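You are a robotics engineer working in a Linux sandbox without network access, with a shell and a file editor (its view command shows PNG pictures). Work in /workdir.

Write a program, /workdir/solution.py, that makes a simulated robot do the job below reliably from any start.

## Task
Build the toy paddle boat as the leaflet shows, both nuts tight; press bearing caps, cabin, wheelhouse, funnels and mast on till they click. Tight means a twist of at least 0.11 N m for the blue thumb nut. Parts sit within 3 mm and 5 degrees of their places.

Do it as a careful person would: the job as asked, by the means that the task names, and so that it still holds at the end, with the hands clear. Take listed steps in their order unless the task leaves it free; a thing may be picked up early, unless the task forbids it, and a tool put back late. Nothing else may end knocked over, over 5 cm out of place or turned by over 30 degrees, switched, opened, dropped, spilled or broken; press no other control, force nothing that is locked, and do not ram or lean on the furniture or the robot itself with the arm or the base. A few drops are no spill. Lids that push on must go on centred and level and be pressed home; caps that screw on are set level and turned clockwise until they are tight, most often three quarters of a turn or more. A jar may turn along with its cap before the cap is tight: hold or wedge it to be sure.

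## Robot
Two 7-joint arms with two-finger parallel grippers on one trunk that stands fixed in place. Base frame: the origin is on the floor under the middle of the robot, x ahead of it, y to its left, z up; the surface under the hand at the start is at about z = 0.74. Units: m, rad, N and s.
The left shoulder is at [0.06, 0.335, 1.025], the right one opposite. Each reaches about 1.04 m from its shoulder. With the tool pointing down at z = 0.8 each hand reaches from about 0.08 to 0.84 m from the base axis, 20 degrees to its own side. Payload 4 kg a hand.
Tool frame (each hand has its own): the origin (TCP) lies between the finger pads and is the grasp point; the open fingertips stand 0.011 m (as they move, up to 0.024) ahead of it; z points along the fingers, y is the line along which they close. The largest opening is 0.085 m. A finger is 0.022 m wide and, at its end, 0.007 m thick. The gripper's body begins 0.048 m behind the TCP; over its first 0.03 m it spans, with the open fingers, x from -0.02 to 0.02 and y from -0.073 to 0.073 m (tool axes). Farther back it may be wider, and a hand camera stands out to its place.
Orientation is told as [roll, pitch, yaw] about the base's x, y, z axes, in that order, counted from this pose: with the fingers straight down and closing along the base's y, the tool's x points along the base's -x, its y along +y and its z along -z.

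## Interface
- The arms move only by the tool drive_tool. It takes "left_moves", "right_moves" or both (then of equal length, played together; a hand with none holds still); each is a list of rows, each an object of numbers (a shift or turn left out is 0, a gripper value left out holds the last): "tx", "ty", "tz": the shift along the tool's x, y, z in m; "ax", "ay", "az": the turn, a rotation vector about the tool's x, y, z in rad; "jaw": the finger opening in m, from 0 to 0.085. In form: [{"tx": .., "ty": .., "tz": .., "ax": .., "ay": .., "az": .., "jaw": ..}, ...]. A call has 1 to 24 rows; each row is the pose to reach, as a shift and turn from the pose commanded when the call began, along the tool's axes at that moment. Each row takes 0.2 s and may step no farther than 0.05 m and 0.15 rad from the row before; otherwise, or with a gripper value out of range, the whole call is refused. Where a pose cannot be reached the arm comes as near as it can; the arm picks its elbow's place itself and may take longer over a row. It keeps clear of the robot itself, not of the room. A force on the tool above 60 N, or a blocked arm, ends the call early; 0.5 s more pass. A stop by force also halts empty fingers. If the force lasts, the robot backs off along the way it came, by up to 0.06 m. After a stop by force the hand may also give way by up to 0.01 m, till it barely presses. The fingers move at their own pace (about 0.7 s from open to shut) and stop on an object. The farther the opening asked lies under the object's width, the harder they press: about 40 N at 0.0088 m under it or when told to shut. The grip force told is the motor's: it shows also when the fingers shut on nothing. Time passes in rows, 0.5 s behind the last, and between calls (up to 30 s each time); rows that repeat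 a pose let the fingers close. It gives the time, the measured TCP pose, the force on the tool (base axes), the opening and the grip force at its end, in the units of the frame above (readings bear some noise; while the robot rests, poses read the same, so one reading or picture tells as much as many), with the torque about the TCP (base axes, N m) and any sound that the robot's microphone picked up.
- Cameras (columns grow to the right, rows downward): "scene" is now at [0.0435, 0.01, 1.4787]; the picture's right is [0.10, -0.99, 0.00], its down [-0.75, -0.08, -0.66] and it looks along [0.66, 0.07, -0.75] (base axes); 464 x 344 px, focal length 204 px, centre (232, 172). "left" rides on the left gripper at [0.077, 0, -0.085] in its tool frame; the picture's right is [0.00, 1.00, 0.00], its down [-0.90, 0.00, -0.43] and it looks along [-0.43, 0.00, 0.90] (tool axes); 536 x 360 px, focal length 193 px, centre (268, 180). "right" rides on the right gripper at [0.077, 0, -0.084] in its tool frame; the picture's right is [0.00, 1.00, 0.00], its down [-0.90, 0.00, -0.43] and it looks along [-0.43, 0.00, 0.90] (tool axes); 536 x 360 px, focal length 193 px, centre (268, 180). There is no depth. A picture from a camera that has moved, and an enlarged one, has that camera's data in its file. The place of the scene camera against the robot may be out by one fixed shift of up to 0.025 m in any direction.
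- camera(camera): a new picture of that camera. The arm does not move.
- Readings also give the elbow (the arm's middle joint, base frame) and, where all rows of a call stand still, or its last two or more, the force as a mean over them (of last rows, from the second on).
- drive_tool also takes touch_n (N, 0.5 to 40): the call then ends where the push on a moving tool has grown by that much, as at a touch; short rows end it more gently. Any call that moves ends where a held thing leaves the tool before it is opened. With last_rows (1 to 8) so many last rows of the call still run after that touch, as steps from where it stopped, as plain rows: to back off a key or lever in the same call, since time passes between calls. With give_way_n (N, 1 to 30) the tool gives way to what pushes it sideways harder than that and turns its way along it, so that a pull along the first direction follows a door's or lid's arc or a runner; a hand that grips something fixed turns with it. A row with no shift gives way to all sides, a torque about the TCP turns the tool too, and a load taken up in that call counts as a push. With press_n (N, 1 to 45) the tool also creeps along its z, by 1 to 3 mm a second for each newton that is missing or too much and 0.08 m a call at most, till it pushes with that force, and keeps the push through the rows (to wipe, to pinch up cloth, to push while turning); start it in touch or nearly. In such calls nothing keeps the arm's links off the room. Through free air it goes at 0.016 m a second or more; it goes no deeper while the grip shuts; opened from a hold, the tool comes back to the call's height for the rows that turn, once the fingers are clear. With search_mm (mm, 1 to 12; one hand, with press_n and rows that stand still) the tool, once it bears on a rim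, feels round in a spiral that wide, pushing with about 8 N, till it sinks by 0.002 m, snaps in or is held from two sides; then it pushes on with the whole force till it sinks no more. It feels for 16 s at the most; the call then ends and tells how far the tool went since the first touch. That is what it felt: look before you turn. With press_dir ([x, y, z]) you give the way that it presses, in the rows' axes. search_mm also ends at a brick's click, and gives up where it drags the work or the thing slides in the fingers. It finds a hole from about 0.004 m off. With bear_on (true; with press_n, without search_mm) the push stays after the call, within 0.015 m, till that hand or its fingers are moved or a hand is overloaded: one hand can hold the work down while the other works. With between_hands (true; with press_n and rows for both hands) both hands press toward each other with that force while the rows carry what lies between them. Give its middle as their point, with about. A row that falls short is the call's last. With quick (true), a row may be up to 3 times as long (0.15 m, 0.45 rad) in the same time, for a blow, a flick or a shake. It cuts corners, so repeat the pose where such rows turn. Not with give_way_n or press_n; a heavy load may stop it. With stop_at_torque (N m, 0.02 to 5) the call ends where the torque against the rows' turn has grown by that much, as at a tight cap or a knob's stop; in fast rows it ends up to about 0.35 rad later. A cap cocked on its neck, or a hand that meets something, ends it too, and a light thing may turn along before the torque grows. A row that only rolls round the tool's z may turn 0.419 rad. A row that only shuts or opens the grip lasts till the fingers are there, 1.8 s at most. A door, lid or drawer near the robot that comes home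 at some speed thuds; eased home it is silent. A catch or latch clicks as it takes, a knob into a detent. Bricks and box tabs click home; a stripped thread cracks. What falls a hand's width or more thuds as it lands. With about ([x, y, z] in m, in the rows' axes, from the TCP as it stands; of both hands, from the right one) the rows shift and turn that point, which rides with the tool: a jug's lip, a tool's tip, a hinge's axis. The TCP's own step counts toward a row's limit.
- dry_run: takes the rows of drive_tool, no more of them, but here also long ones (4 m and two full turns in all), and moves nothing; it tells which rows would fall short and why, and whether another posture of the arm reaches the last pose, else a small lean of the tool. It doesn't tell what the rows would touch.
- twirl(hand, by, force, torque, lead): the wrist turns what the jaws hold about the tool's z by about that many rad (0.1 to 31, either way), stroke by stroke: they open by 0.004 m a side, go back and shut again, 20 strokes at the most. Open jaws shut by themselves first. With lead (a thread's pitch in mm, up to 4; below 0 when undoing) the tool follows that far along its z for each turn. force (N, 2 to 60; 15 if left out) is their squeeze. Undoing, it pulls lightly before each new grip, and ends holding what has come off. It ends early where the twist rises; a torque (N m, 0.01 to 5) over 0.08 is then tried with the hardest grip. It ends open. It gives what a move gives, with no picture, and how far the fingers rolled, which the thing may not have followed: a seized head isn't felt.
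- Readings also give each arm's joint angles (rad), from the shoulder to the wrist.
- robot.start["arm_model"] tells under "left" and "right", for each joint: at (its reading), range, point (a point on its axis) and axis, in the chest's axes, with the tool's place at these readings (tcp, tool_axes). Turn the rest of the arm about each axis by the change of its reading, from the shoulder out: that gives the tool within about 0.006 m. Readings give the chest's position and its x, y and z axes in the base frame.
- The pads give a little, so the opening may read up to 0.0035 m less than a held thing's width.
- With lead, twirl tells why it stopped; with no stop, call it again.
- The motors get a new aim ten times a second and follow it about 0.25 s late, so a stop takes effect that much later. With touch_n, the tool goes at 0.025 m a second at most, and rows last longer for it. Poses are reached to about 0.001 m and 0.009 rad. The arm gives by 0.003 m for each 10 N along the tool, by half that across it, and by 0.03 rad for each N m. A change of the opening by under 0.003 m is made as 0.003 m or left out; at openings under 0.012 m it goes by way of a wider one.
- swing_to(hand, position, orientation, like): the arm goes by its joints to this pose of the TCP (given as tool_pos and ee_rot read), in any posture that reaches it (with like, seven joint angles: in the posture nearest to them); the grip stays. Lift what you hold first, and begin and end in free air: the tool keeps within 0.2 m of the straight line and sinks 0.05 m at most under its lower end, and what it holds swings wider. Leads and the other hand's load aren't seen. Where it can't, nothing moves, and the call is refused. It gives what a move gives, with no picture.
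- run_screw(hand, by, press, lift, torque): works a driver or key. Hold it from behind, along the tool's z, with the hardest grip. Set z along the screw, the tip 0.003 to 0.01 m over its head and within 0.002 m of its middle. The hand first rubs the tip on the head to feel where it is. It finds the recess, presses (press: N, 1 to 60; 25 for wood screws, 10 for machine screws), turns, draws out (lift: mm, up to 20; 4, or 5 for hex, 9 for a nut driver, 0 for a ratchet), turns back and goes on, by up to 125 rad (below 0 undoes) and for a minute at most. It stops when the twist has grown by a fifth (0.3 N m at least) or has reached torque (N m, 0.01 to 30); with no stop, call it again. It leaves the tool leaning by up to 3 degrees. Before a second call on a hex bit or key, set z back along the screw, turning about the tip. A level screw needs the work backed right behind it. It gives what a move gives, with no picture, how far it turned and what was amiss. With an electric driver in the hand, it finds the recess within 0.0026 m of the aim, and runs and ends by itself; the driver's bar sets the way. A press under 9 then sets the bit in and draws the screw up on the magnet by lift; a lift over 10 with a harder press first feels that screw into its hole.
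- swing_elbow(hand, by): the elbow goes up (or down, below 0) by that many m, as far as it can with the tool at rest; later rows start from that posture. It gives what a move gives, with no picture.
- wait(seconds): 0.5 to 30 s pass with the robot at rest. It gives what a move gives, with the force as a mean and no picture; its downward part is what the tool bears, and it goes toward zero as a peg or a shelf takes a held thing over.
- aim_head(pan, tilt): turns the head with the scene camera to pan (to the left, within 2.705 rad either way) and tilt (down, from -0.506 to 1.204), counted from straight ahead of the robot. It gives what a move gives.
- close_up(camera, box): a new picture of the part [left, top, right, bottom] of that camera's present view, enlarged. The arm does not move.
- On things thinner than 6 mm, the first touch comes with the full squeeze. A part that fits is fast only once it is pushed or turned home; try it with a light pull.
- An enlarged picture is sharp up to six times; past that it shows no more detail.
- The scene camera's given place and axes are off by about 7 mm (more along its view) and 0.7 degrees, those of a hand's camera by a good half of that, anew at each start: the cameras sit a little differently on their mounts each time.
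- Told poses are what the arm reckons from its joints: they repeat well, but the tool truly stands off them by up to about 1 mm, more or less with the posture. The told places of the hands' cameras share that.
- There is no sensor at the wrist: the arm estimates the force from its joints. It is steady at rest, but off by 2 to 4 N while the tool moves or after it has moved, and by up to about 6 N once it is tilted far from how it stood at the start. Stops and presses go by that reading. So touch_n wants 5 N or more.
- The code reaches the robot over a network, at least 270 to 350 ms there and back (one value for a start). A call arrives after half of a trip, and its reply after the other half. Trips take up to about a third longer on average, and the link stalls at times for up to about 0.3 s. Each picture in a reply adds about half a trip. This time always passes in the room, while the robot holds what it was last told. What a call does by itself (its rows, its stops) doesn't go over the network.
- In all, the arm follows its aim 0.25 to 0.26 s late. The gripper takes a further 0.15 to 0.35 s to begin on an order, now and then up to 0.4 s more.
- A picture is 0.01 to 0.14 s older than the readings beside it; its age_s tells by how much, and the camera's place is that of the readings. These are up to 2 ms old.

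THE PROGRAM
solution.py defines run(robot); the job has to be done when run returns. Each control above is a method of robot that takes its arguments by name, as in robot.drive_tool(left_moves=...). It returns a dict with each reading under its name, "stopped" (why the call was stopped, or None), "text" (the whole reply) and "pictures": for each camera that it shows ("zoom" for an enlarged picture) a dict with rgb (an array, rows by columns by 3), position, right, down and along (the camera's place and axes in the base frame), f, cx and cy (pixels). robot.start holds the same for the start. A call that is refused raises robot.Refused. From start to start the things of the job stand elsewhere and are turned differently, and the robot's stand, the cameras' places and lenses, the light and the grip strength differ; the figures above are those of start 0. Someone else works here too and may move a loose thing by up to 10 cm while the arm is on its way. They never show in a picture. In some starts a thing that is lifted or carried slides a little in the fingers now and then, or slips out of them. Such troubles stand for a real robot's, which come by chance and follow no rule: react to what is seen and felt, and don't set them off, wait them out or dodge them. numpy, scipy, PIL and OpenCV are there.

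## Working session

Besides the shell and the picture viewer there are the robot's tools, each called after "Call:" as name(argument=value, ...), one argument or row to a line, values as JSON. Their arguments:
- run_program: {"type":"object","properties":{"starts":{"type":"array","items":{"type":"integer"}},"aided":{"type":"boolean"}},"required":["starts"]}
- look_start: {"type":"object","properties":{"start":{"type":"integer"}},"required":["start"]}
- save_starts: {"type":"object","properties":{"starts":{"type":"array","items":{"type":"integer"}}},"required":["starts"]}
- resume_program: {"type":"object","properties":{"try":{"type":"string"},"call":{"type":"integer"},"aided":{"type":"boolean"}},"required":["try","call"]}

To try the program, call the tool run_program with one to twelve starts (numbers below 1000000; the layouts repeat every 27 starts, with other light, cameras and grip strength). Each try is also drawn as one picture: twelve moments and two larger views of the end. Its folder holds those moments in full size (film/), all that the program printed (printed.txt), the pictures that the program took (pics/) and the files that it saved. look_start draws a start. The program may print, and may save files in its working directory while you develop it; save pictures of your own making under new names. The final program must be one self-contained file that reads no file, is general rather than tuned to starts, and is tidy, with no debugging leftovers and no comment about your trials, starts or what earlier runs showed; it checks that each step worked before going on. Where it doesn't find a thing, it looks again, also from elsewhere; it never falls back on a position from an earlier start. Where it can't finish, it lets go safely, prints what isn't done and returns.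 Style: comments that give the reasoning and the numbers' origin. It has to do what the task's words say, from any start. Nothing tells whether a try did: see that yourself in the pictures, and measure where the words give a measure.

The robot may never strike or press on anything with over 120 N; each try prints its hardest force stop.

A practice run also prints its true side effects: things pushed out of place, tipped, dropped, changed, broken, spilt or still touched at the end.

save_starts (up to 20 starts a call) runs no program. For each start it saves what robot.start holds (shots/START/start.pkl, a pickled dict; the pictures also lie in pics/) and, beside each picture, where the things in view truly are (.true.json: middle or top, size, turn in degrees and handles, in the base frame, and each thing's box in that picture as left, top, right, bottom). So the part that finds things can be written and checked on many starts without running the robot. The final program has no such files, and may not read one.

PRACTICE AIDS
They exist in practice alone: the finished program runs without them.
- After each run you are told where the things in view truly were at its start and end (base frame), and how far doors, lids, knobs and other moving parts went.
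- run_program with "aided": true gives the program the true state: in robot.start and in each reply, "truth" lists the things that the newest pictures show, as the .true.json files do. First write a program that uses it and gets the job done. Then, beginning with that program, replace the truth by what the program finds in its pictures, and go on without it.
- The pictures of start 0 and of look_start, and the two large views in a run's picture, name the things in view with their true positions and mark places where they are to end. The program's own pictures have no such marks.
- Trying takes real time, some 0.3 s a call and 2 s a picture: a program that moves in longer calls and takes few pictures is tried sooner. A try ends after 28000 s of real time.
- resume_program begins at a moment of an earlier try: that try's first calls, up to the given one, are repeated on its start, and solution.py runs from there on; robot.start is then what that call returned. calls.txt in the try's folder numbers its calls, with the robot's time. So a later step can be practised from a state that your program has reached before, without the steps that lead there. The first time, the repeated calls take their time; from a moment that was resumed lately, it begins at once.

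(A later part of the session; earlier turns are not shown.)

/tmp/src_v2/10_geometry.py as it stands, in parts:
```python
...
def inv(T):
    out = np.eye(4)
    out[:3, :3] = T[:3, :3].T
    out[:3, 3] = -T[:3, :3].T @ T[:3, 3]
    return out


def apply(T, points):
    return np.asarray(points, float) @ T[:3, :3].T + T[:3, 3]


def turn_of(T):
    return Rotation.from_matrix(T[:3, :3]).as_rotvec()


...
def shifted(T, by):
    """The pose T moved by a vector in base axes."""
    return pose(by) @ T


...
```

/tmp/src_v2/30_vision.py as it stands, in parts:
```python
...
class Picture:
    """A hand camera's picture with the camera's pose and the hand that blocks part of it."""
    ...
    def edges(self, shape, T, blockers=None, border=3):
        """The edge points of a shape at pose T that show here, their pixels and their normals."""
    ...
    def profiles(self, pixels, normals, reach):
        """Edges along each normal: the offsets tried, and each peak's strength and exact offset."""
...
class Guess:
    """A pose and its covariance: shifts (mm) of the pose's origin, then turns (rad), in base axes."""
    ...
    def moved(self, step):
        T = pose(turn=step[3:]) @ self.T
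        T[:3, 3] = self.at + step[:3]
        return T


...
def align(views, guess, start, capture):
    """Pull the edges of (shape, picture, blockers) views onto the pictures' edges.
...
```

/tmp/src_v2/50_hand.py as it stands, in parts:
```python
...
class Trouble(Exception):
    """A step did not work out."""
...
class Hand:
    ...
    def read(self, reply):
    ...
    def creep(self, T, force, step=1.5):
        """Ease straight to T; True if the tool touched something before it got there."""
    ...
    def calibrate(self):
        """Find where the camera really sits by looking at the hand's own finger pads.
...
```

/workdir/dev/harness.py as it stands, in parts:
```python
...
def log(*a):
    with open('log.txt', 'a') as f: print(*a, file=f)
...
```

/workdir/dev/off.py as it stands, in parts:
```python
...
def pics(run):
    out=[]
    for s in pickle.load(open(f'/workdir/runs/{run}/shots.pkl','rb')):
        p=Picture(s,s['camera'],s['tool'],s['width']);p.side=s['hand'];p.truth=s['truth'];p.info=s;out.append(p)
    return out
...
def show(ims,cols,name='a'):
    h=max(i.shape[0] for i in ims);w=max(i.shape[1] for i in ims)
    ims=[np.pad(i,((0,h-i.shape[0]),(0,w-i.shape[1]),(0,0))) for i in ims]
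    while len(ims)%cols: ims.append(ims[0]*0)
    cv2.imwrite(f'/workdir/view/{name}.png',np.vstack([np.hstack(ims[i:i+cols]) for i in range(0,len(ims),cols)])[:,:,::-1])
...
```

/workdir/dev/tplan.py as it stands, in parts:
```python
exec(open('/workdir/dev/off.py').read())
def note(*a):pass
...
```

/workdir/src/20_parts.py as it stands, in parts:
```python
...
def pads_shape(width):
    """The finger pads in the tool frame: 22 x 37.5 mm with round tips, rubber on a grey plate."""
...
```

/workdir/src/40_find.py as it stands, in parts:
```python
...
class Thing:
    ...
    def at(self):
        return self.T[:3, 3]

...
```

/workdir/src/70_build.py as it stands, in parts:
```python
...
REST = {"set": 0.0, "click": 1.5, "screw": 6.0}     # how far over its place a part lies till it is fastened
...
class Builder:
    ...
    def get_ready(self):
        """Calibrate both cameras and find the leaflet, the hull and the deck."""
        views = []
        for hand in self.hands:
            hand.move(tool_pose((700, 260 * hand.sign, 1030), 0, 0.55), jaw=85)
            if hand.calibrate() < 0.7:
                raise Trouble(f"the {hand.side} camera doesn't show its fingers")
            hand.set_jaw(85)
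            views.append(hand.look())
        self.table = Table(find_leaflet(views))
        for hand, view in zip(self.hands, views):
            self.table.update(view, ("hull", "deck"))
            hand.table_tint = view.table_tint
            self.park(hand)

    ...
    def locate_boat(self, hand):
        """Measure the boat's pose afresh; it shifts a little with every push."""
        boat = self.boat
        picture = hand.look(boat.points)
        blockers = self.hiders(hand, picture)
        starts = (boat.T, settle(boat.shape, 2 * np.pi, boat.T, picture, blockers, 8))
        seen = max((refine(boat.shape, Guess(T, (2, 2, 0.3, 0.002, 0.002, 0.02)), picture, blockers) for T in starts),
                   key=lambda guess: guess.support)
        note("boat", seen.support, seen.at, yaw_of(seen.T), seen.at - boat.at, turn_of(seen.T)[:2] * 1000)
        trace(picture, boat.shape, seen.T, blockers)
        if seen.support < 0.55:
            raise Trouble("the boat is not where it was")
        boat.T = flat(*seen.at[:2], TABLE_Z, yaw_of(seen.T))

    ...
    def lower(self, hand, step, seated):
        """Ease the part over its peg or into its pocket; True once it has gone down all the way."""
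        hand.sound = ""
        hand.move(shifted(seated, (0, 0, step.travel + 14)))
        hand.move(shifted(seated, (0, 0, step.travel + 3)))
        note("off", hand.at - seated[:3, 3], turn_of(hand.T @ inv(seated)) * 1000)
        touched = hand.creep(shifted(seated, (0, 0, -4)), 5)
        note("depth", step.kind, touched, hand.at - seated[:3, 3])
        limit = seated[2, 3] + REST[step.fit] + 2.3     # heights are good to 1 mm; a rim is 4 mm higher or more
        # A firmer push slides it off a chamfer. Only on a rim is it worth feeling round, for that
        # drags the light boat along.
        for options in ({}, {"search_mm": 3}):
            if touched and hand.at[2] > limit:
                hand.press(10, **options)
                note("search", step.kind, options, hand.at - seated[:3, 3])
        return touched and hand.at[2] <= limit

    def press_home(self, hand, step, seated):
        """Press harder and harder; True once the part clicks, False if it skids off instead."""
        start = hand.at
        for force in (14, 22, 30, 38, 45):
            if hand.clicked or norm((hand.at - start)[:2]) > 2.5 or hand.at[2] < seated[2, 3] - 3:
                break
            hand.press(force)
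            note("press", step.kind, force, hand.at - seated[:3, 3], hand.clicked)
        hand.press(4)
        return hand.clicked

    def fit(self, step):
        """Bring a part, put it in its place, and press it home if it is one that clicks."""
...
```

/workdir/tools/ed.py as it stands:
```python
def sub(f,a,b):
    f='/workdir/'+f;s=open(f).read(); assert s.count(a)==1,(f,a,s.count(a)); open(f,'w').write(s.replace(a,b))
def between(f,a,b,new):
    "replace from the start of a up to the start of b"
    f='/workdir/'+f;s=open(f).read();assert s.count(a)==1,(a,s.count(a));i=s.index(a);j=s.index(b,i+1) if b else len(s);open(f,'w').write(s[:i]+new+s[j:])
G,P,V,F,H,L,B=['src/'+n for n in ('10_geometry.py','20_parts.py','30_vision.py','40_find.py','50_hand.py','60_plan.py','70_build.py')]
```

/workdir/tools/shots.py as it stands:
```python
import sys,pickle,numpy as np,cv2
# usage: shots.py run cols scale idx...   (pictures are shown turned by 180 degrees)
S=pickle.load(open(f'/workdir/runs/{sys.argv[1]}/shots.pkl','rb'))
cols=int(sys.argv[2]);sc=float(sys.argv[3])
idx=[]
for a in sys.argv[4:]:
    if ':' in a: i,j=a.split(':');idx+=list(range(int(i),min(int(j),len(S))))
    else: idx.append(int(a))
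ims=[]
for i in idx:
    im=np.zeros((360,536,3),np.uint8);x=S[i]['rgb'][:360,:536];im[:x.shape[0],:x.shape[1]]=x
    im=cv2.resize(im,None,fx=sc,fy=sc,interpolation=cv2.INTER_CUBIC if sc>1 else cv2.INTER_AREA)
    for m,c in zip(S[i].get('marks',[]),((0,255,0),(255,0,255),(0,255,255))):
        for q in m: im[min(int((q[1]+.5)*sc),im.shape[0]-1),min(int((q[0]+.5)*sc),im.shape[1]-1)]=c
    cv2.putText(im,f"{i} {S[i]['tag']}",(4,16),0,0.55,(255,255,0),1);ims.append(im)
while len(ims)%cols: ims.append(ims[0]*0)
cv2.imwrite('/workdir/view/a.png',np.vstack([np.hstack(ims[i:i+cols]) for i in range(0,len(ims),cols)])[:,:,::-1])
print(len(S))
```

View /workdir/view/a.png

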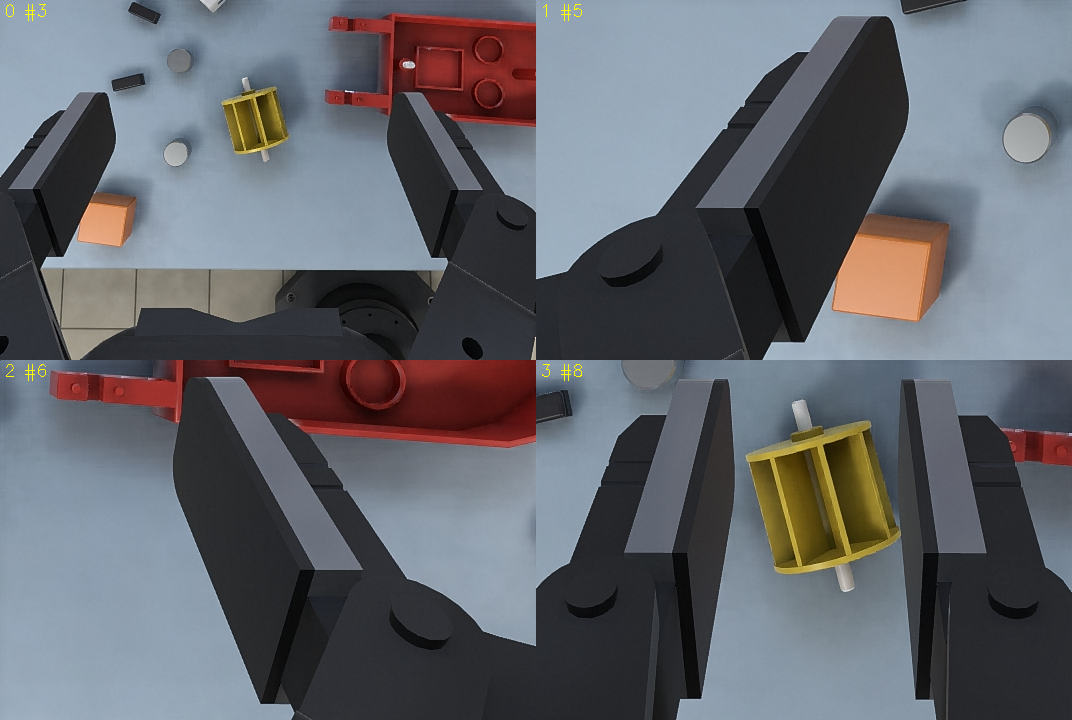

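```bash
cd /workdir && cat > dev/tcal.py <<'E'
exec(open('/workdir/dev/off.py').read())
class Fake(Hand):
    def __init__(s,shots):
        s.shots=list(shots);s.T=shots[0]['tool'];s.mount=inv(s.T)@shots[0]['camera'];s.told=s.mount.copy();s.width=shots[0]['width'];s.seen=[]
    def set_jaw(s,w): s.T=s.shots[0]['tool'];s.width=s.shots[0]['width']
    def look(s,*a,**k):
        d=s.shots.pop(0);s.T=d['tool'];p=Picture(d,s.T@s.mount,s.T,d['width']);s.seen.append(p);return p
ims=[]
for run in sys.argv[1:]:
    S=pickle.load(open(f'/workdir/runs/{run}/shots.pkl','rb'))
    for i in (0,5):
        if len(S)<i+4: continue
        h=Fake(S[i:i+4]);sup=h.calibrate();d=inv(h.told)@h.mount
        per=[]
        for p in h.seen[1:]:
            p.camera,p.eye=h.mount,h.mount[:3,3]
            _,px,n=p.edges(pads_shape(p.width),np.eye(4),[]);st,off=p.profiles(px,n,3)
            per.append(((st*(np.abs(off)<1.3)).max(1)>3.5).mean())
            if sup<0.75:
                im=cv2.resize(p.rgb.astype('u1'),None,fx=1.5,fy=1.5,interpolation=cv2.INTER_CUBIC)
                for q in px: im[int((q[1]+.5)*1.5),int((q[0]+.5)*1.5)]=(0,255,0)
                ims.append(im)
        print(run,S[i]['hand'],round(sup,2),d[:3,3],turn_of(d)*1000,np.array(per),round(S[i]['f']/2,1))
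if ims: show(ims[:4],2)
E
python3 dev/tcal.py $(ls runs | grep '^02[12]_')
```

```text
021_start16 left 0.91 [-2.06 -2.73 -1.44] [ 0.51  1.4  -0.1 ] [0.89 0.87 0.95] 193.4
021_start16 right 0.94 [ 0.36 -1.48  2.45] [ 4.02 -2.31  7.62] [0.92 0.87 0.99] 193.4
021_start2 left 0.89 [ 0.47 -0.34 -1.39] [-7.3  -1.18 -2.93] [0.93 0.88 0.86] 193.4
021_start2 right 0.91 [1.43 2.16 4.59] [-5.29  3.88 -3.98] [0.91 0.88 0.92] 193.4
021_start4 left 0.98 [-0.28 -2.18 -0.7 ] [-4.23  0.11  0.8 ] [0.98 0.97 0.99] 193.4
021_start4 right 0.96 [ 2.24 -4.2  -7.09] [ 9.62 -3.72 -5.26] [0.98 0.88 0.99] 193.4
021_start7 left 0.97 [-2.54  0.37 -6.53] [-7.89 -7.76 -2.36] [0.96 0.98 0.98] 193.4
021_start7 right 0.97 [ 0.7   5.64 -4.41] [-6.15 -6.47 -7.35] [0.98 0.95 0.98] 193.4
022_start27 left 0.96 [4.93 0.44 2.5 ] [ 4.98 10.37  0.86] [0.98 0.93 0.96] 193.4
022_start27 right 0.94 [-0.63 -4.42 -0.15] [10.08  0.6   0.81] [0.91 0.91 0.97] 193.4
022_start28 left 0.95 [-1.56 -0.85 -1.16] [ 3.81 -4.01  3.86] [0.98 0.98 0.91] 193.4
022_start28 right 0.97 [ 2.56  5.42 -4.6 ] [7.18 0.23 1.74] [0.99 0.94 0.98] 193.4
022_start30 left 0.92 [-1.32 -1.27 -6.66] [-7.95  0.16 -7.19] [0.85 0.87 0.98] 193.4
022_start30 right 0.93 [ 2.24 -0.82  2.79] [-3.68  2.8   1.24] [0.86 0.9  0.99] 193.4
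022_start32 left 0.95 [ 1.27 -0.35 -7.86] [ 2.96 -1.42 -3.01] [0.87 0.95 0.98] 193.4
022_start32 right 0.93 [0.89 2.05 8.14] [-0.74  4.58 -2.9 ] [0.87 0.87 0.99] 193.4
022_start33 left 0.93 [ 1.41  2.91 -5.89] [ 6.15  5.8  -0.86] [0.88 0.87 0.99] 193.4
022_start33 right 0.96 [-3.4   4.    4.87] [-7.96  4.24 10.01] [0.95 0.92 0.99] 193.4
022_start35 left 0.53 [ 4.76  1.07 -1.01] [ 0.13 -1.31 -0.77] [0.99 0.93 0.09] 193.4
022_start36 left 0.93 [ 2.75  2.73 -1.86] [ 1.75 -3.11 -0.13] [0.95 0.92 0.93] 193.4
022_start36 right 0.97 [-1.58 -2.7   8.65] [ -4.29 -10.26   0.47] [0.92 0.99 1.  ] 193.4
022_start37 left 0.99 [-1.29  3.04  6.9 ] [-7.29  0.96 -6.36] [0.99 0.98 0.99] 193.4
022_start37 right 0.95 [-3.91 -1.1  -2.32] [-2.52 -1.79 -2.11] [0.89 0.92 0.99] 193.4
022_start38 left 0.96 [ 1.01 -2.16 -3.75] [ 1.65 -3.48  6.15] [0.89 0.96 0.98] 193.4
022_start38 right 0.94 [ 0.06 -2.06 -5.03] [ 2.34  3.42 -1.25] [0.92 0.86 0.98] 193.4
022_start39 left 0.93 [-3.18  2.82  4.06] [-6.69 -1.25 10.02] [0.91 0.87 0.98] 193.4
022_start39 right 0.94 [-1.94  0.23 -2.76] [-0.04 -6.66 -1.6 ] [0.94 0.86 0.99] 193.4
022_start40 left 0.9 [-1.46 -2.01  2.66] [ 6.72 -4.55  1.44] [0.9  0.89 0.92] 193.4
022_start40 right 0.95 [-3.07 -0.1  -5.45] [-6.77  9.59 -2.43] [0.97 0.87 0.99] 193.4
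022_start44 left 0.95 [ 5.41  3.21 -0.14] [-4.37  3.28 -5.98] [0.99 0.87 0.96] 193.4
022_start44 right 0.93 [-3.07  1.01  4.22] [-5.44  0.25 -4.26] [0.91 0.93 0.95] 193.4
```

View /workdir/view/a.png

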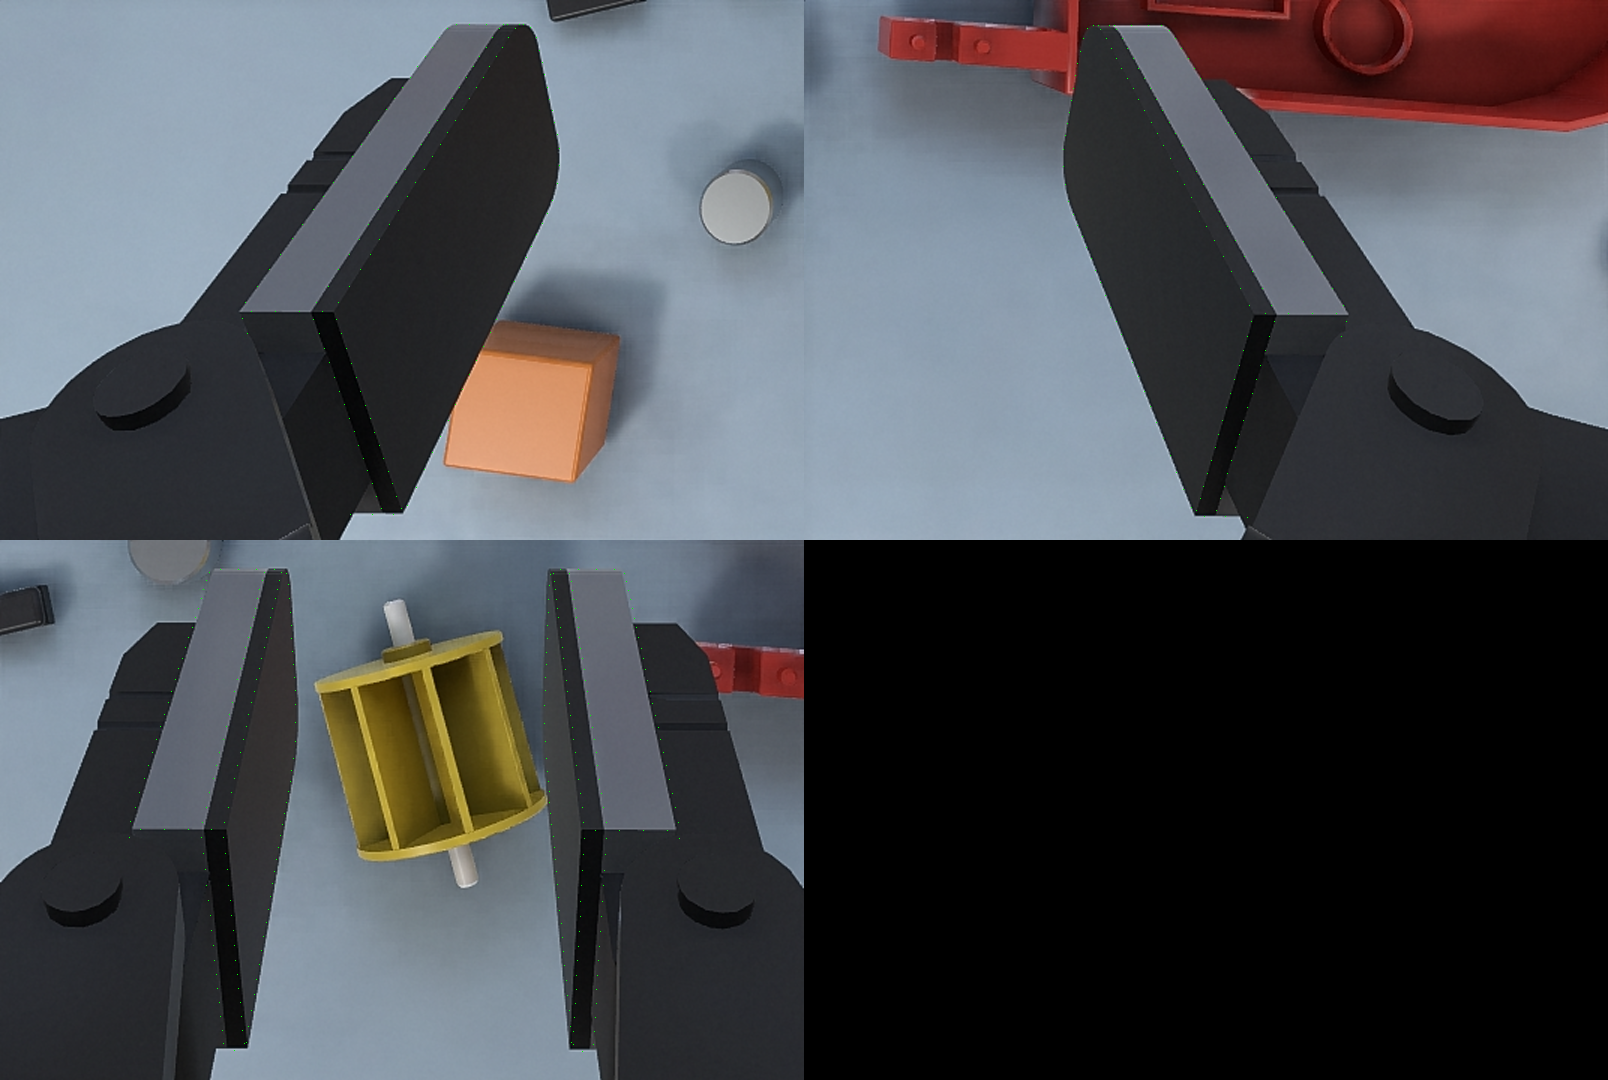

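```bash
cd /workdir && python3 - <<'E'
import pickle,glob
for r in sorted(glob.glob('runs/022_*')):
    C=pickle.load(open(r+'/calls.pkl','rb'))
    print(r,[c[2].get('left_width') for c in C[3:10]],[c[2].get('time_s') for c in C[6:8]])
print(C[7][2]['text'])
E
python3 tools/shots.py 022_start33 4 0.7 $(grep -A1 -E "picture" runs/022_start33/log.txt | grep -B1 "fitted nut" | grep picture | awk '{print $3}' | head -8)
```

```text
runs/022_start27 [0.0852, None, None, 0.0256, None, 0.0852, None] [12.3, None]
runs/022_start28 [0.0852, None, None, 0.0252, None, 0.0852, None] [12.2, None]
runs/022_start30 [0.0852, None, None, 0.0252, None, 0.0852, None] [12.0, None]
runs/022_start32 [0.0853, None, None, 0.0248, None, 0.0853, None] [11.4, None]
runs/022_start33 [0.0853, None, None, 0.0248, None, 0.0848, None] [11.9, None]
runs/022_start35 [0.085, None, None, 0.025, None] [11.7, None]
runs/022_start36 [0.0852, None, None, 0.0248, None, 0.0852, None] [12.3, None]
runs/022_start37 [0.0853, None, None, 0.0255, None, 0.0848, None] [12.1, None]
runs/022_start38 [0.0852, None, None, 0.0252, None, 0.0852, None] [11.7, None]
runs/022_start39 [0.0851, None, None, 0.0248, None, 0.0851, None] [12.1, None]
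runs/022_start40 [0.0852, None, None, 0.0256, None, 0.0848, None] [11.4, None]
runs/022_start44 [0.0851, None, None, 0.0252, None, 0.0851, None] [11.9, None]
4.62 times; it has an f, cx and cy of its own
148
```

View /workdir/view/a.png

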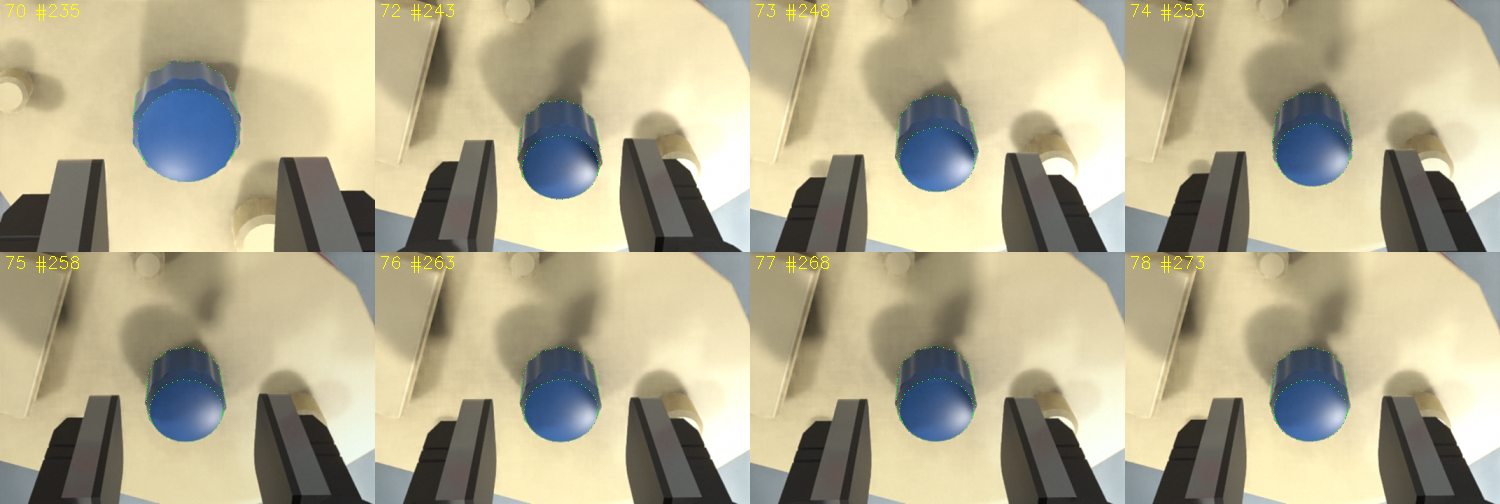

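```bash
cd /workdir && grep -H -E '^\* (slid|changed)' runs/022_*/log.txt | cut -c6-190; echo; awk '/=== step 6/,/=== step 7/' runs/022_start32/log.txt | grep -E '^\*' | cut -c1-150; python3 - <<'E'
import re,glob,collections,numpy as np
D=collections.defaultdict(list);S=collections.defaultdict(list);Fi=collections.defaultdict(list);Ld=collections.defaultdict(list);Pr=collections.defaultdict(list)
for f in sorted(glob.glob('runs/022_*/log.txt')):
    L=open(f).read().split('\n')
    for i,l in enumerate(L):
        v=lambda k=0:[float(x) for x in re.findall(r'\[([^\]]*)\]',l)[k].split()]
        if l.startswith('* depth'): D[l[8:].split(' True')[0].split(' False')[0]].append(v()[2])
        if l.startswith('* search'): S[l[9:].split(' {')[0]].append(('S' if 'search_mm' in l else 'p')+'%.1f/%.0f'%(v()[2],np.hypot(*v()[:2])))
        if l.startswith('* press') and 'True' in l: Pr[l.split()[2]].append('%s:%.1f'%(l.split()[3],v()[2]))
        if l.startswith('* fitted') and L[i+1].startswith('== checkpoint'): k=re.match(r'\* fitted (\D+) ([\d.]+)',l);Fi[k[1]].append('%.2f/%.1f/%.1f'%(float(k[2]),np.hypot(*v()[:2]),v()[2]))
        if l.startswith('* load'): k=re.match(r'\* load (\D+) ([\d.]+)',l);Ld[k[1]].append(float(k[2]))
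for k in D: print(k,'depth',np.round(sorted(D[k]),1).tolist(),'\n    search',*S[k],'\n    click',*Pr[k],'\n    fitted',*sorted(Fi[k])[:7],'\n    load',sorted(Ld[k])[:5])
E
```

```text
022_start28/log.txt:* slid deck 0.921 [-1.26  0.18 -4.66] [  2.48 116.15  -3.24] [0.13 0.13 0.16]
022_start28/log.txt:* slid wheelhouse 0.741 [ 0.08 -0.02 -0.2 ] [ -0.03 -12.57   0.71] [0.19 0.15 0.33]
022_start44/log.txt:* changed weight False [('weight', 0.33, [611.0, 334.0])]

* === step 6 deck
* plan deck right 4.976 61.9 73.9 tilt 0.296 yaw -0.127 0.169 relay False
* inspect deck [(0.902, array([ 0.16, -0.01,  0.19]), -1.7)]
* load deck 0.921 [ 0.25 -0.01 -0.08] [-0.21  1.7  -1.99] [0.13 0.13 0.1 ]
* boat 0.871 [620.71  62.86 737.89] -1.406 [-0.84  0.89 -2.11] [-2.31 -0.35]
* load deck 0.92 [ 0.02 -0.02 -0.09] [-0.89  0.36  0.16] [0.11 0.1  0.14]
* fitted hull 0.671 [ 0.63 -0.58 -0.14] [-0.3  -0.02  6.79]
* off [-0.05  0.2  18.63] [ 1.57 -2.74 -1.69]
* depth deck False [ 0.25  0.   -2.07]
* boat 0.874 [621.1   62.27 738.38] -1.402 [ 0.38 -0.58 -1.62] [-3.51 -0.98]
* load deck 0.92 [ 0.   -0.02  0.03] [ 0.41  0.75 -0.54] [0.11 0.1  0.14]
* fitted hull 0.787 [ 0.05 -0.04 -0.66] [0.44 0.26 1.17]
* off [ 0.21  0.24 18.66] [ 1.11 -2.22 -0.27]
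* depth deck False [ 0.31  0.14 -1.34]
* boat 0.88 [620.24  61.6  737.6 ] -1.403 [-0.85 -0.68 -2.4 ] [-4.09 -0.61]
* load deck 0.932 [-0.02 -0.   -0.  ] [ 0.01  0.08 -0.31] [0.11 0.1  0.14]
* fitted hull 0.682 [ 0.92 -0.41 -0.2 ] [-0.35 -0.13  8.68]
* off [-0.48 -0.28 19.43] [-3.72 -2.74  3.14]
* depth deck False [ 0.32  0.12 -1.77]
* boat 0.878 [620.67  60.91 738.43] -1.4 [ 0.43 -0.68 -1.57] [-4.71 -0.76]
* TROUBLE the deck doesn't go into its place
* survey [] hull:0.54(620,61) deck:0.61(784,-207) cabin:0.59(802,317) wheelh:0.59(896,377) ring:0.59(631,-141) funnel:0.52(671,-247) funnel:0.59(685,-
* plan deck right 4.975 61.9 73.9 tilt 0.296 yaw -0.127 0.172 relay False
* inspect deck [(0.872, array([0.06, 0.02, 0.09]), -1.7)]
* load deck 0.927 [0.29 0.03 0.11] [-0.02  1.02 -0.02] [0.13 0.13 0.1 ]
* boat 0.868 [620.44  61.75 737.69] -1.398 [ 0.21 -0.18 -1.14] [-3.99 -0.88]
* load deck 0.94 [ 0.02 -0.01  0.14] [-0.38  1.68  0.13] [0.11 0.1  0.14]
* fitted hull 0.84 [ 0.64 -0.28 -0.71] [0.3  0.15 1.31]
* off [-0.69 -0.04 19.17] [-2.18 -2.8   2.25]
* depth deck True [ 0.41  0.76 -1.23]
* fitted deck 0.94 [ 0.85 -0.76 -2.2 ] [-0.29 -4.69  2.98]
* === step 7 nut
weight depth [-0.2, 0.0, 0.1, 0.1, 0.1, 0.2, 0.2, 0.2, 0.2, 0.3, 0.3, 0.3, 0.3, 0.4, 0.4, 0.4, 0.4, 0.6, 0.6, 0.6, 0.6, 0.8] 
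    search 
    click 
    fitted 0.80/0.7/0.5 0.82/0.7/0.7 0.83/0.9/0.6 0.84/0.7/0.8 0.85/0.6/0.5 0.86/0.4/-0.1 0.86/0.6/-0.5 
    load [0.852, 0.86, 0.868, 0.868, 0.87]
float depth [-0.2, -0.0, -0.0, 0.1, 0.2, 0.3, 0.3, 0.4, 0.4, 0.6, 0.7] 
    search 
    click 
    fitted 0.76/1.4/1.3 0.78/1.1/1.7 0.79/2.5/3.1 0.81/1.7/1.2 0.82/0.8/-1.3 0.85/2.1/1.6 0.87/1.2/1.6 
    load [0.718, 0.718, 0.723, 0.748, 0.754]
wheel depth [-0.6, -0.6, -0.6, -0.3, -0.3, -0.3, -0.3, -0.0, 0.0, 0.1, 0.3] 
    search 
    click 
    fitted 0.84/0.0/-0.6 0.86/0.3/-0.3 0.87/0.7/-0.3 0.88/0.3/-0.2 0.89/0.1/-0.9 0.93/0.1/-0.2 0.93/0.3/-1.0 
    load [0.802, 0.811, 0.811, 0.834, 0.851]
cap depth [1.0, 1.1, 1.1, 1.1, 1.2, 1.2, 1.2, 1.3, 1.4, 1.5, 1.5, 1.5, 1.5, 1.5, 1.6, 1.6, 1.7, 1.8, 1.9, 1.9, 2.1, 5.2] 
    search p-0.6/0 
    click 22:0.4 30:0.2 22:0.1 22:0.2 14:0.3 14:0.1 22:0.3 14:0.1 30:-0.0 22:0.0 30:-1.2 22:-0.0 14:-0.0 14:0.8 14:-0.1 30:0.1 22:0.7 30:-0.2 22:-0.4 22:-0.2 22:0.3 
    fitted 0.78/0.5/0.1 0.84/1.0/-0.1 0.88/0.2/-0.1 0.88/0.4/0.2 0.89/0.9/0.7 0.91/0.3/0.2 0.91/0.5/-0.2 
    load [0.9, 0.925, 0.927, 0.929, 0.929]
deck depth [-2.1, -1.8, -1.3, -1.2, -0.2, -0.1, -0.0, 0.1, 0.1, 0.2, 0.2, 0.2, 0.4, 0.4, 0.6, 0.6, 0.9] 
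    search 
    click 
    fitted 0.89/0.7/0.8 0.90/0.7/-0.1 0.91/0.6/0.7 0.92/0.2/-0.3 0.92/0.4/-0.2 0.92/0.4/1.1 0.92/0.6/0.5 
    load [0.397, 0.829, 0.837, 0.877, 0.883]
nut depth [5.8, 6.0, 6.2, 6.4, 6.5, 6.5, 6.7, 10.4, 10.5, 10.5, 10.5, 10.6, 10.6, 10.7, 10.7, 10.8, 10.8, 11.1, 11.3, 11.6, 11.8] 
    search p6.1/1 p6.7/0 p10.1/0 S6.1/3 p6.7/1 p11.3/0 S6.5/1 p6.2/1 p6.7/1 p10.9/1 S6.2/2 p6.5/1 p6.2/1 p6.2/1 p6.3/0 p6.6/0 p11.4/0 S6.4/3 
    click 
    fitted 0.79/0.1/1.1 0.80/0.2/0.8 0.81/0.1/0.9 0.82/0.9/0.2 0.83/1.0/0.8 0.83/1.2/1.0 0.84/0.8/0.5 
    load [0.662, 0.689, 0.703, 0.719, 0.721]
purple sailor depth [-0.3, 0.2, 0.3, 0.3, 0.4, 0.4, 0.5, 0.6, 0.7, 0.9] 
    search 
    click 
    fitted 0.75/0.6/-0.8 0.77/0.6/0.9 0.77/1.6/0.5 0.79/0.3/0.6 0.79/0.7/0.5 0.79/0.7/1.2 0.80/0.2/0.1 
    load [0.651, 0.691, 0.706, 0.755, 0.755]
green sailor depth [-0.5, 0.2, 0.3, 0.6, 0.6, 0.6, 0.7, 0.7, 0.8, 6.6] 
    search p0.2/1 
    click 
    fitted 0.83/0.3/0.3 0.83/0.9/0.5 0.84/0.3/0.7 0.84/0.3/0.8 0.84/0.4/0.5 0.84/0.5/1.0 0.84/0.6/1.1 
    load [0.716, 0.727, 0.761, 0.761, 0.766]
ring depth [-0.8, 0.2, 0.3, 0.5, 0.5, 0.6, 0.6, 0.6, 0.6, 0.8] 
    search 
    click 
    fitted 0.96/0.1/0.9 0.97/0.3/0.4 0.97/0.5/-1.0 0.98/0.4/0.5 0.98/0.5/0.5 0.99/0.1/0.8 0.99/0.2/0.3 
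    load [0.894, 0.913, 0.931, 0.936, 0.944]
cabin depth [0.4, 0.5, 0.5, 0.6, 0.7, 1.0, 1.1, 1.1, 1.4, 7.9] 
    search p0.6/0 
    click 30:-1.2 38:-1.7 38:-0.9 22:0.2 30:-1.1 22:-0.4 38:-1.3 30:-0.6 30:-0.7 22:-1.0 
    fitted 0.85/0.9/-0.9 0.85/1.1/-0.4 0.86/1.2/-0.7 0.88/0.2/-0.3 0.90/0.5/0.3 0.91/1.0/0.0 0.92/0.4/-0.5 
    load [0.779, 0.783, 0.788, 0.792, 0.793]
wheelhouse depth [1.0, 1.4, 1.5, 1.5, 1.5, 1.5, 1.7, 1.7, 2.1, 7.5] 
    search p0.3/1 
    click 22:0.0 38:-0.4 38:-0.1 30:-0.4 22:-0.0 38:-0.7 38:-0.6 38:-0.6 22:-0.5 
    fitted 0.66/0.9/-0.7 0.67/0.7/-0.7 0.71/0.4/0.3 0.71/1.5/-0.2 0.73/0.2/-0.6 0.73/0.4/0.7 0.73/0.7/-0.4 
    load [0.518, 0.562, 0.601, 0.616, 0.651]
funnel depth [1.1, 1.7, 1.8, 1.9, 2.0, 2.1, 2.2, 2.3, 2.4, 6.1, 6.7, 7.0, 7.4, 7.5, 8.0, 8.2, 8.4, 9.5] 
    search p1.9/1 p1.6/0 p0.3/1 p0.8/1 p1.7/1 p8.1/0 S0.7/1 p7.5/0 S0.8/2 p1.9/1 p2.0/1 
    click 30:0.3 22:0.3 22:0.2 22:0.8 30:-1.3 30:-1.0 14:0.8 22:0.8 14:0.8 14:0.3 22:0.9 22:0.4 30:0.6 22:-0.0 22:-0.4 
    fitted 0.90/1.9/0.9 0.93/0.5/1.0 0.93/0.8/0.7 0.94/0.7/0.9 0.94/1.1/-0.4 0.94/1.4/0.9 0.96/0.6/0.6 
    load [0.773, 0.779, 0.788, 0.814, 0.821]
mast depth [0.6, 1.7, 1.7, 1.9, 2.1, 6.5, 6.7, 6.8] 
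    search p1.8/0 p2.0/0 p1.6/0 
    click 30:0.0 30:0.3 30:-1.2 14:0.7 30:-0.1 22:0.2 22:0.8 30:0.2 
    fitted 0.73/0.7/0.2 0.82/0.1/0.5 0.84/0.2/0.6 0.86/0.5/0.7 0.87/1.1/0.1 0.92/0.5/-0.9 0.94/0.6/0.7 
    load [0.689, 0.71, 0.715, 0.725, 0.725]
```

```bash
cd /workdir && python3 - <<'E'
exec(open('tools/ed.py').read())
between(H,"        views = []\n        for width, sides","",'''        pictures = []
        for width, sides in ((85, (-1, 1)), (25, (0,))):
            self.set_jaw(width)
            points = pads_shape(self.width).edges[:, :3]
            for side in sides:
                picture = self.look(apply(self.T, points[points[:, 1] * side >= 0]))
                picture.camera, picture.eye = self.mount, self.mount[:3, 3]     # work in the tool frame
                pictures.append(picture)
        guess = Guess(np.eye(4), [2, 2, 2, 0.012, 0.012, 0.012])
        # The narrow opening may be a step or two of its 0.4 mm reading off what the picture shows.
        fits = [align([(pads_shape(p.width + slack * (p.width < 50)), p, []) for p in pictures], guess, guess.T, 0.8)
                for slack in (0, -0.4, 0.4, -0.8, 0.8)]
        step, _, support = next((fit for fit in fits if fit[2] > 0.85), max(fits, key=lambda fit: fit[2]))
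        self.mount = inv(guess.moved(step)) @ self.mount
        return support
''')
sub(B,"touched = hand.creep(shifted(seated, (0, 0, -4)), 5)","touched = hand.creep(shifted(seated, (0, 0, -7)), 5)")
sub(B,"limit = seated[2, 3] + REST[step.fit] + 2.3     # heights are good to 1 mm; a rim is 4 mm higher or more",
 "# Heights are good to 2 mm; a part that lands on a peg or a rim stays 4 mm higher or more.\n        limit = seated[2, 3] + REST[step.fit] + min(2.7, (step.travel - REST[step.fit]) / 2)")
sub(B,"hand.at[2] < seated[2, 3] - 3:","hand.at[2] < seated[2, 3] - 4:")
sub(B,'''        if seen.support < 0.55:
            raise Trouble(f"the {load.kind} is not in''','''        if seen.support < 0.45:
            raise Trouble(f"the {load.kind} is not in''')
E
python3 dev/tcal.py 022_start35 022_start27 022_start30 022_start32 021_start2; python3 - <<'E'
import pickle,numpy as np
s=pickle.load(open('/workdir/shots/0/start.pkl','rb'))
print(s['arm_model']['left'])
E
grep -l dry_run runs/*/calls.txt | head -3; grep -h -A0 "dry_r" runs/*/log.txt runs/*/printed.txt 2>/dev/null | head -8 | cut -c1-400
```

```text
022_start35 left 0.97 [ 4.73  0.99 -0.98] [-0.76 -1.01 -0.81] [0.99 0.93 0.08] 193.4
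022_start27 left 0.96 [4.93 0.44 2.5 ] [ 4.98 10.37  0.86] [0.98 0.93 0.96] 193.4
022_start27 right 0.94 [-0.63 -4.42 -0.15] [10.08  0.6   0.81] [0.91 0.91 0.97] 193.4
022_start30 left 0.92 [-1.32 -1.27 -6.66] [-7.95  0.16 -7.19] [0.85 0.87 0.98] 193.4
022_start30 right 0.93 [ 2.24 -0.82  2.79] [-3.68  2.8   1.24] [0.86 0.9  0.99] 193.4
022_start32 left 0.95 [ 1.27 -0.35 -7.86] [ 2.96 -1.42 -3.01] [0.87 0.95 0.98] 193.4
022_start32 right 0.93 [0.89 2.05 8.14] [-0.74  4.58 -2.9 ] [0.87 0.87 0.99] 193.4
021_start2 left 0.89 [ 0.47 -0.34 -1.39] [-7.3  -1.18 -2.93] [0.93 0.88 0.86] 193.4
021_start2 right 0.91 [1.43 2.16 4.59] [-5.29  3.88 -3.98] [0.91 0.88 0.92] 193.4
{'at': [-0.08622, 0.56339, -0.70983, 1.4275, 0.37228, 1.28352, 2.49041], 'range': [[-3.05433, 3.05433], [-2.19911, 2.19911], [-3.05433, 3.05433], [0.03491, 2.53073], [-3.05433, 3.05433], [-2.04204, 2.04204], [-3.05433, 3.05433]], 'point': [[0.06, 0.33, -0.1284], [0.0595, 0.3354, 0.0], [0.1709, 0.3514, 0.1779], [0.2798, 0.3559, 0.358], [0.4359, 0.2296, 0.3018], [0.5167, 0.1679, 0.2721], [0.5172, 0.1676, 0.1046]], 'axis': [[0.0, 0.0, -1.0], [-0.086, 0.9963, 0.0], [0.532, 0.0459, 0.8455], [0.4837, 0.8031, -0.348], [0.7638, -0.5814, -0.2802], [0.606, 0.7955, 0.0013], [0.0033, -0.0009, -1.0]], 'slides': [False, False, False, False, False, False, False], 'tcp': [0.5176, 0.1675, -0.0374], 'tool_axes': [[-1.0, -0.0002, -0.0033], [-0.0002, 1.0, -0.0009], [0.0033, -0.0009, -1.0]]}
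```

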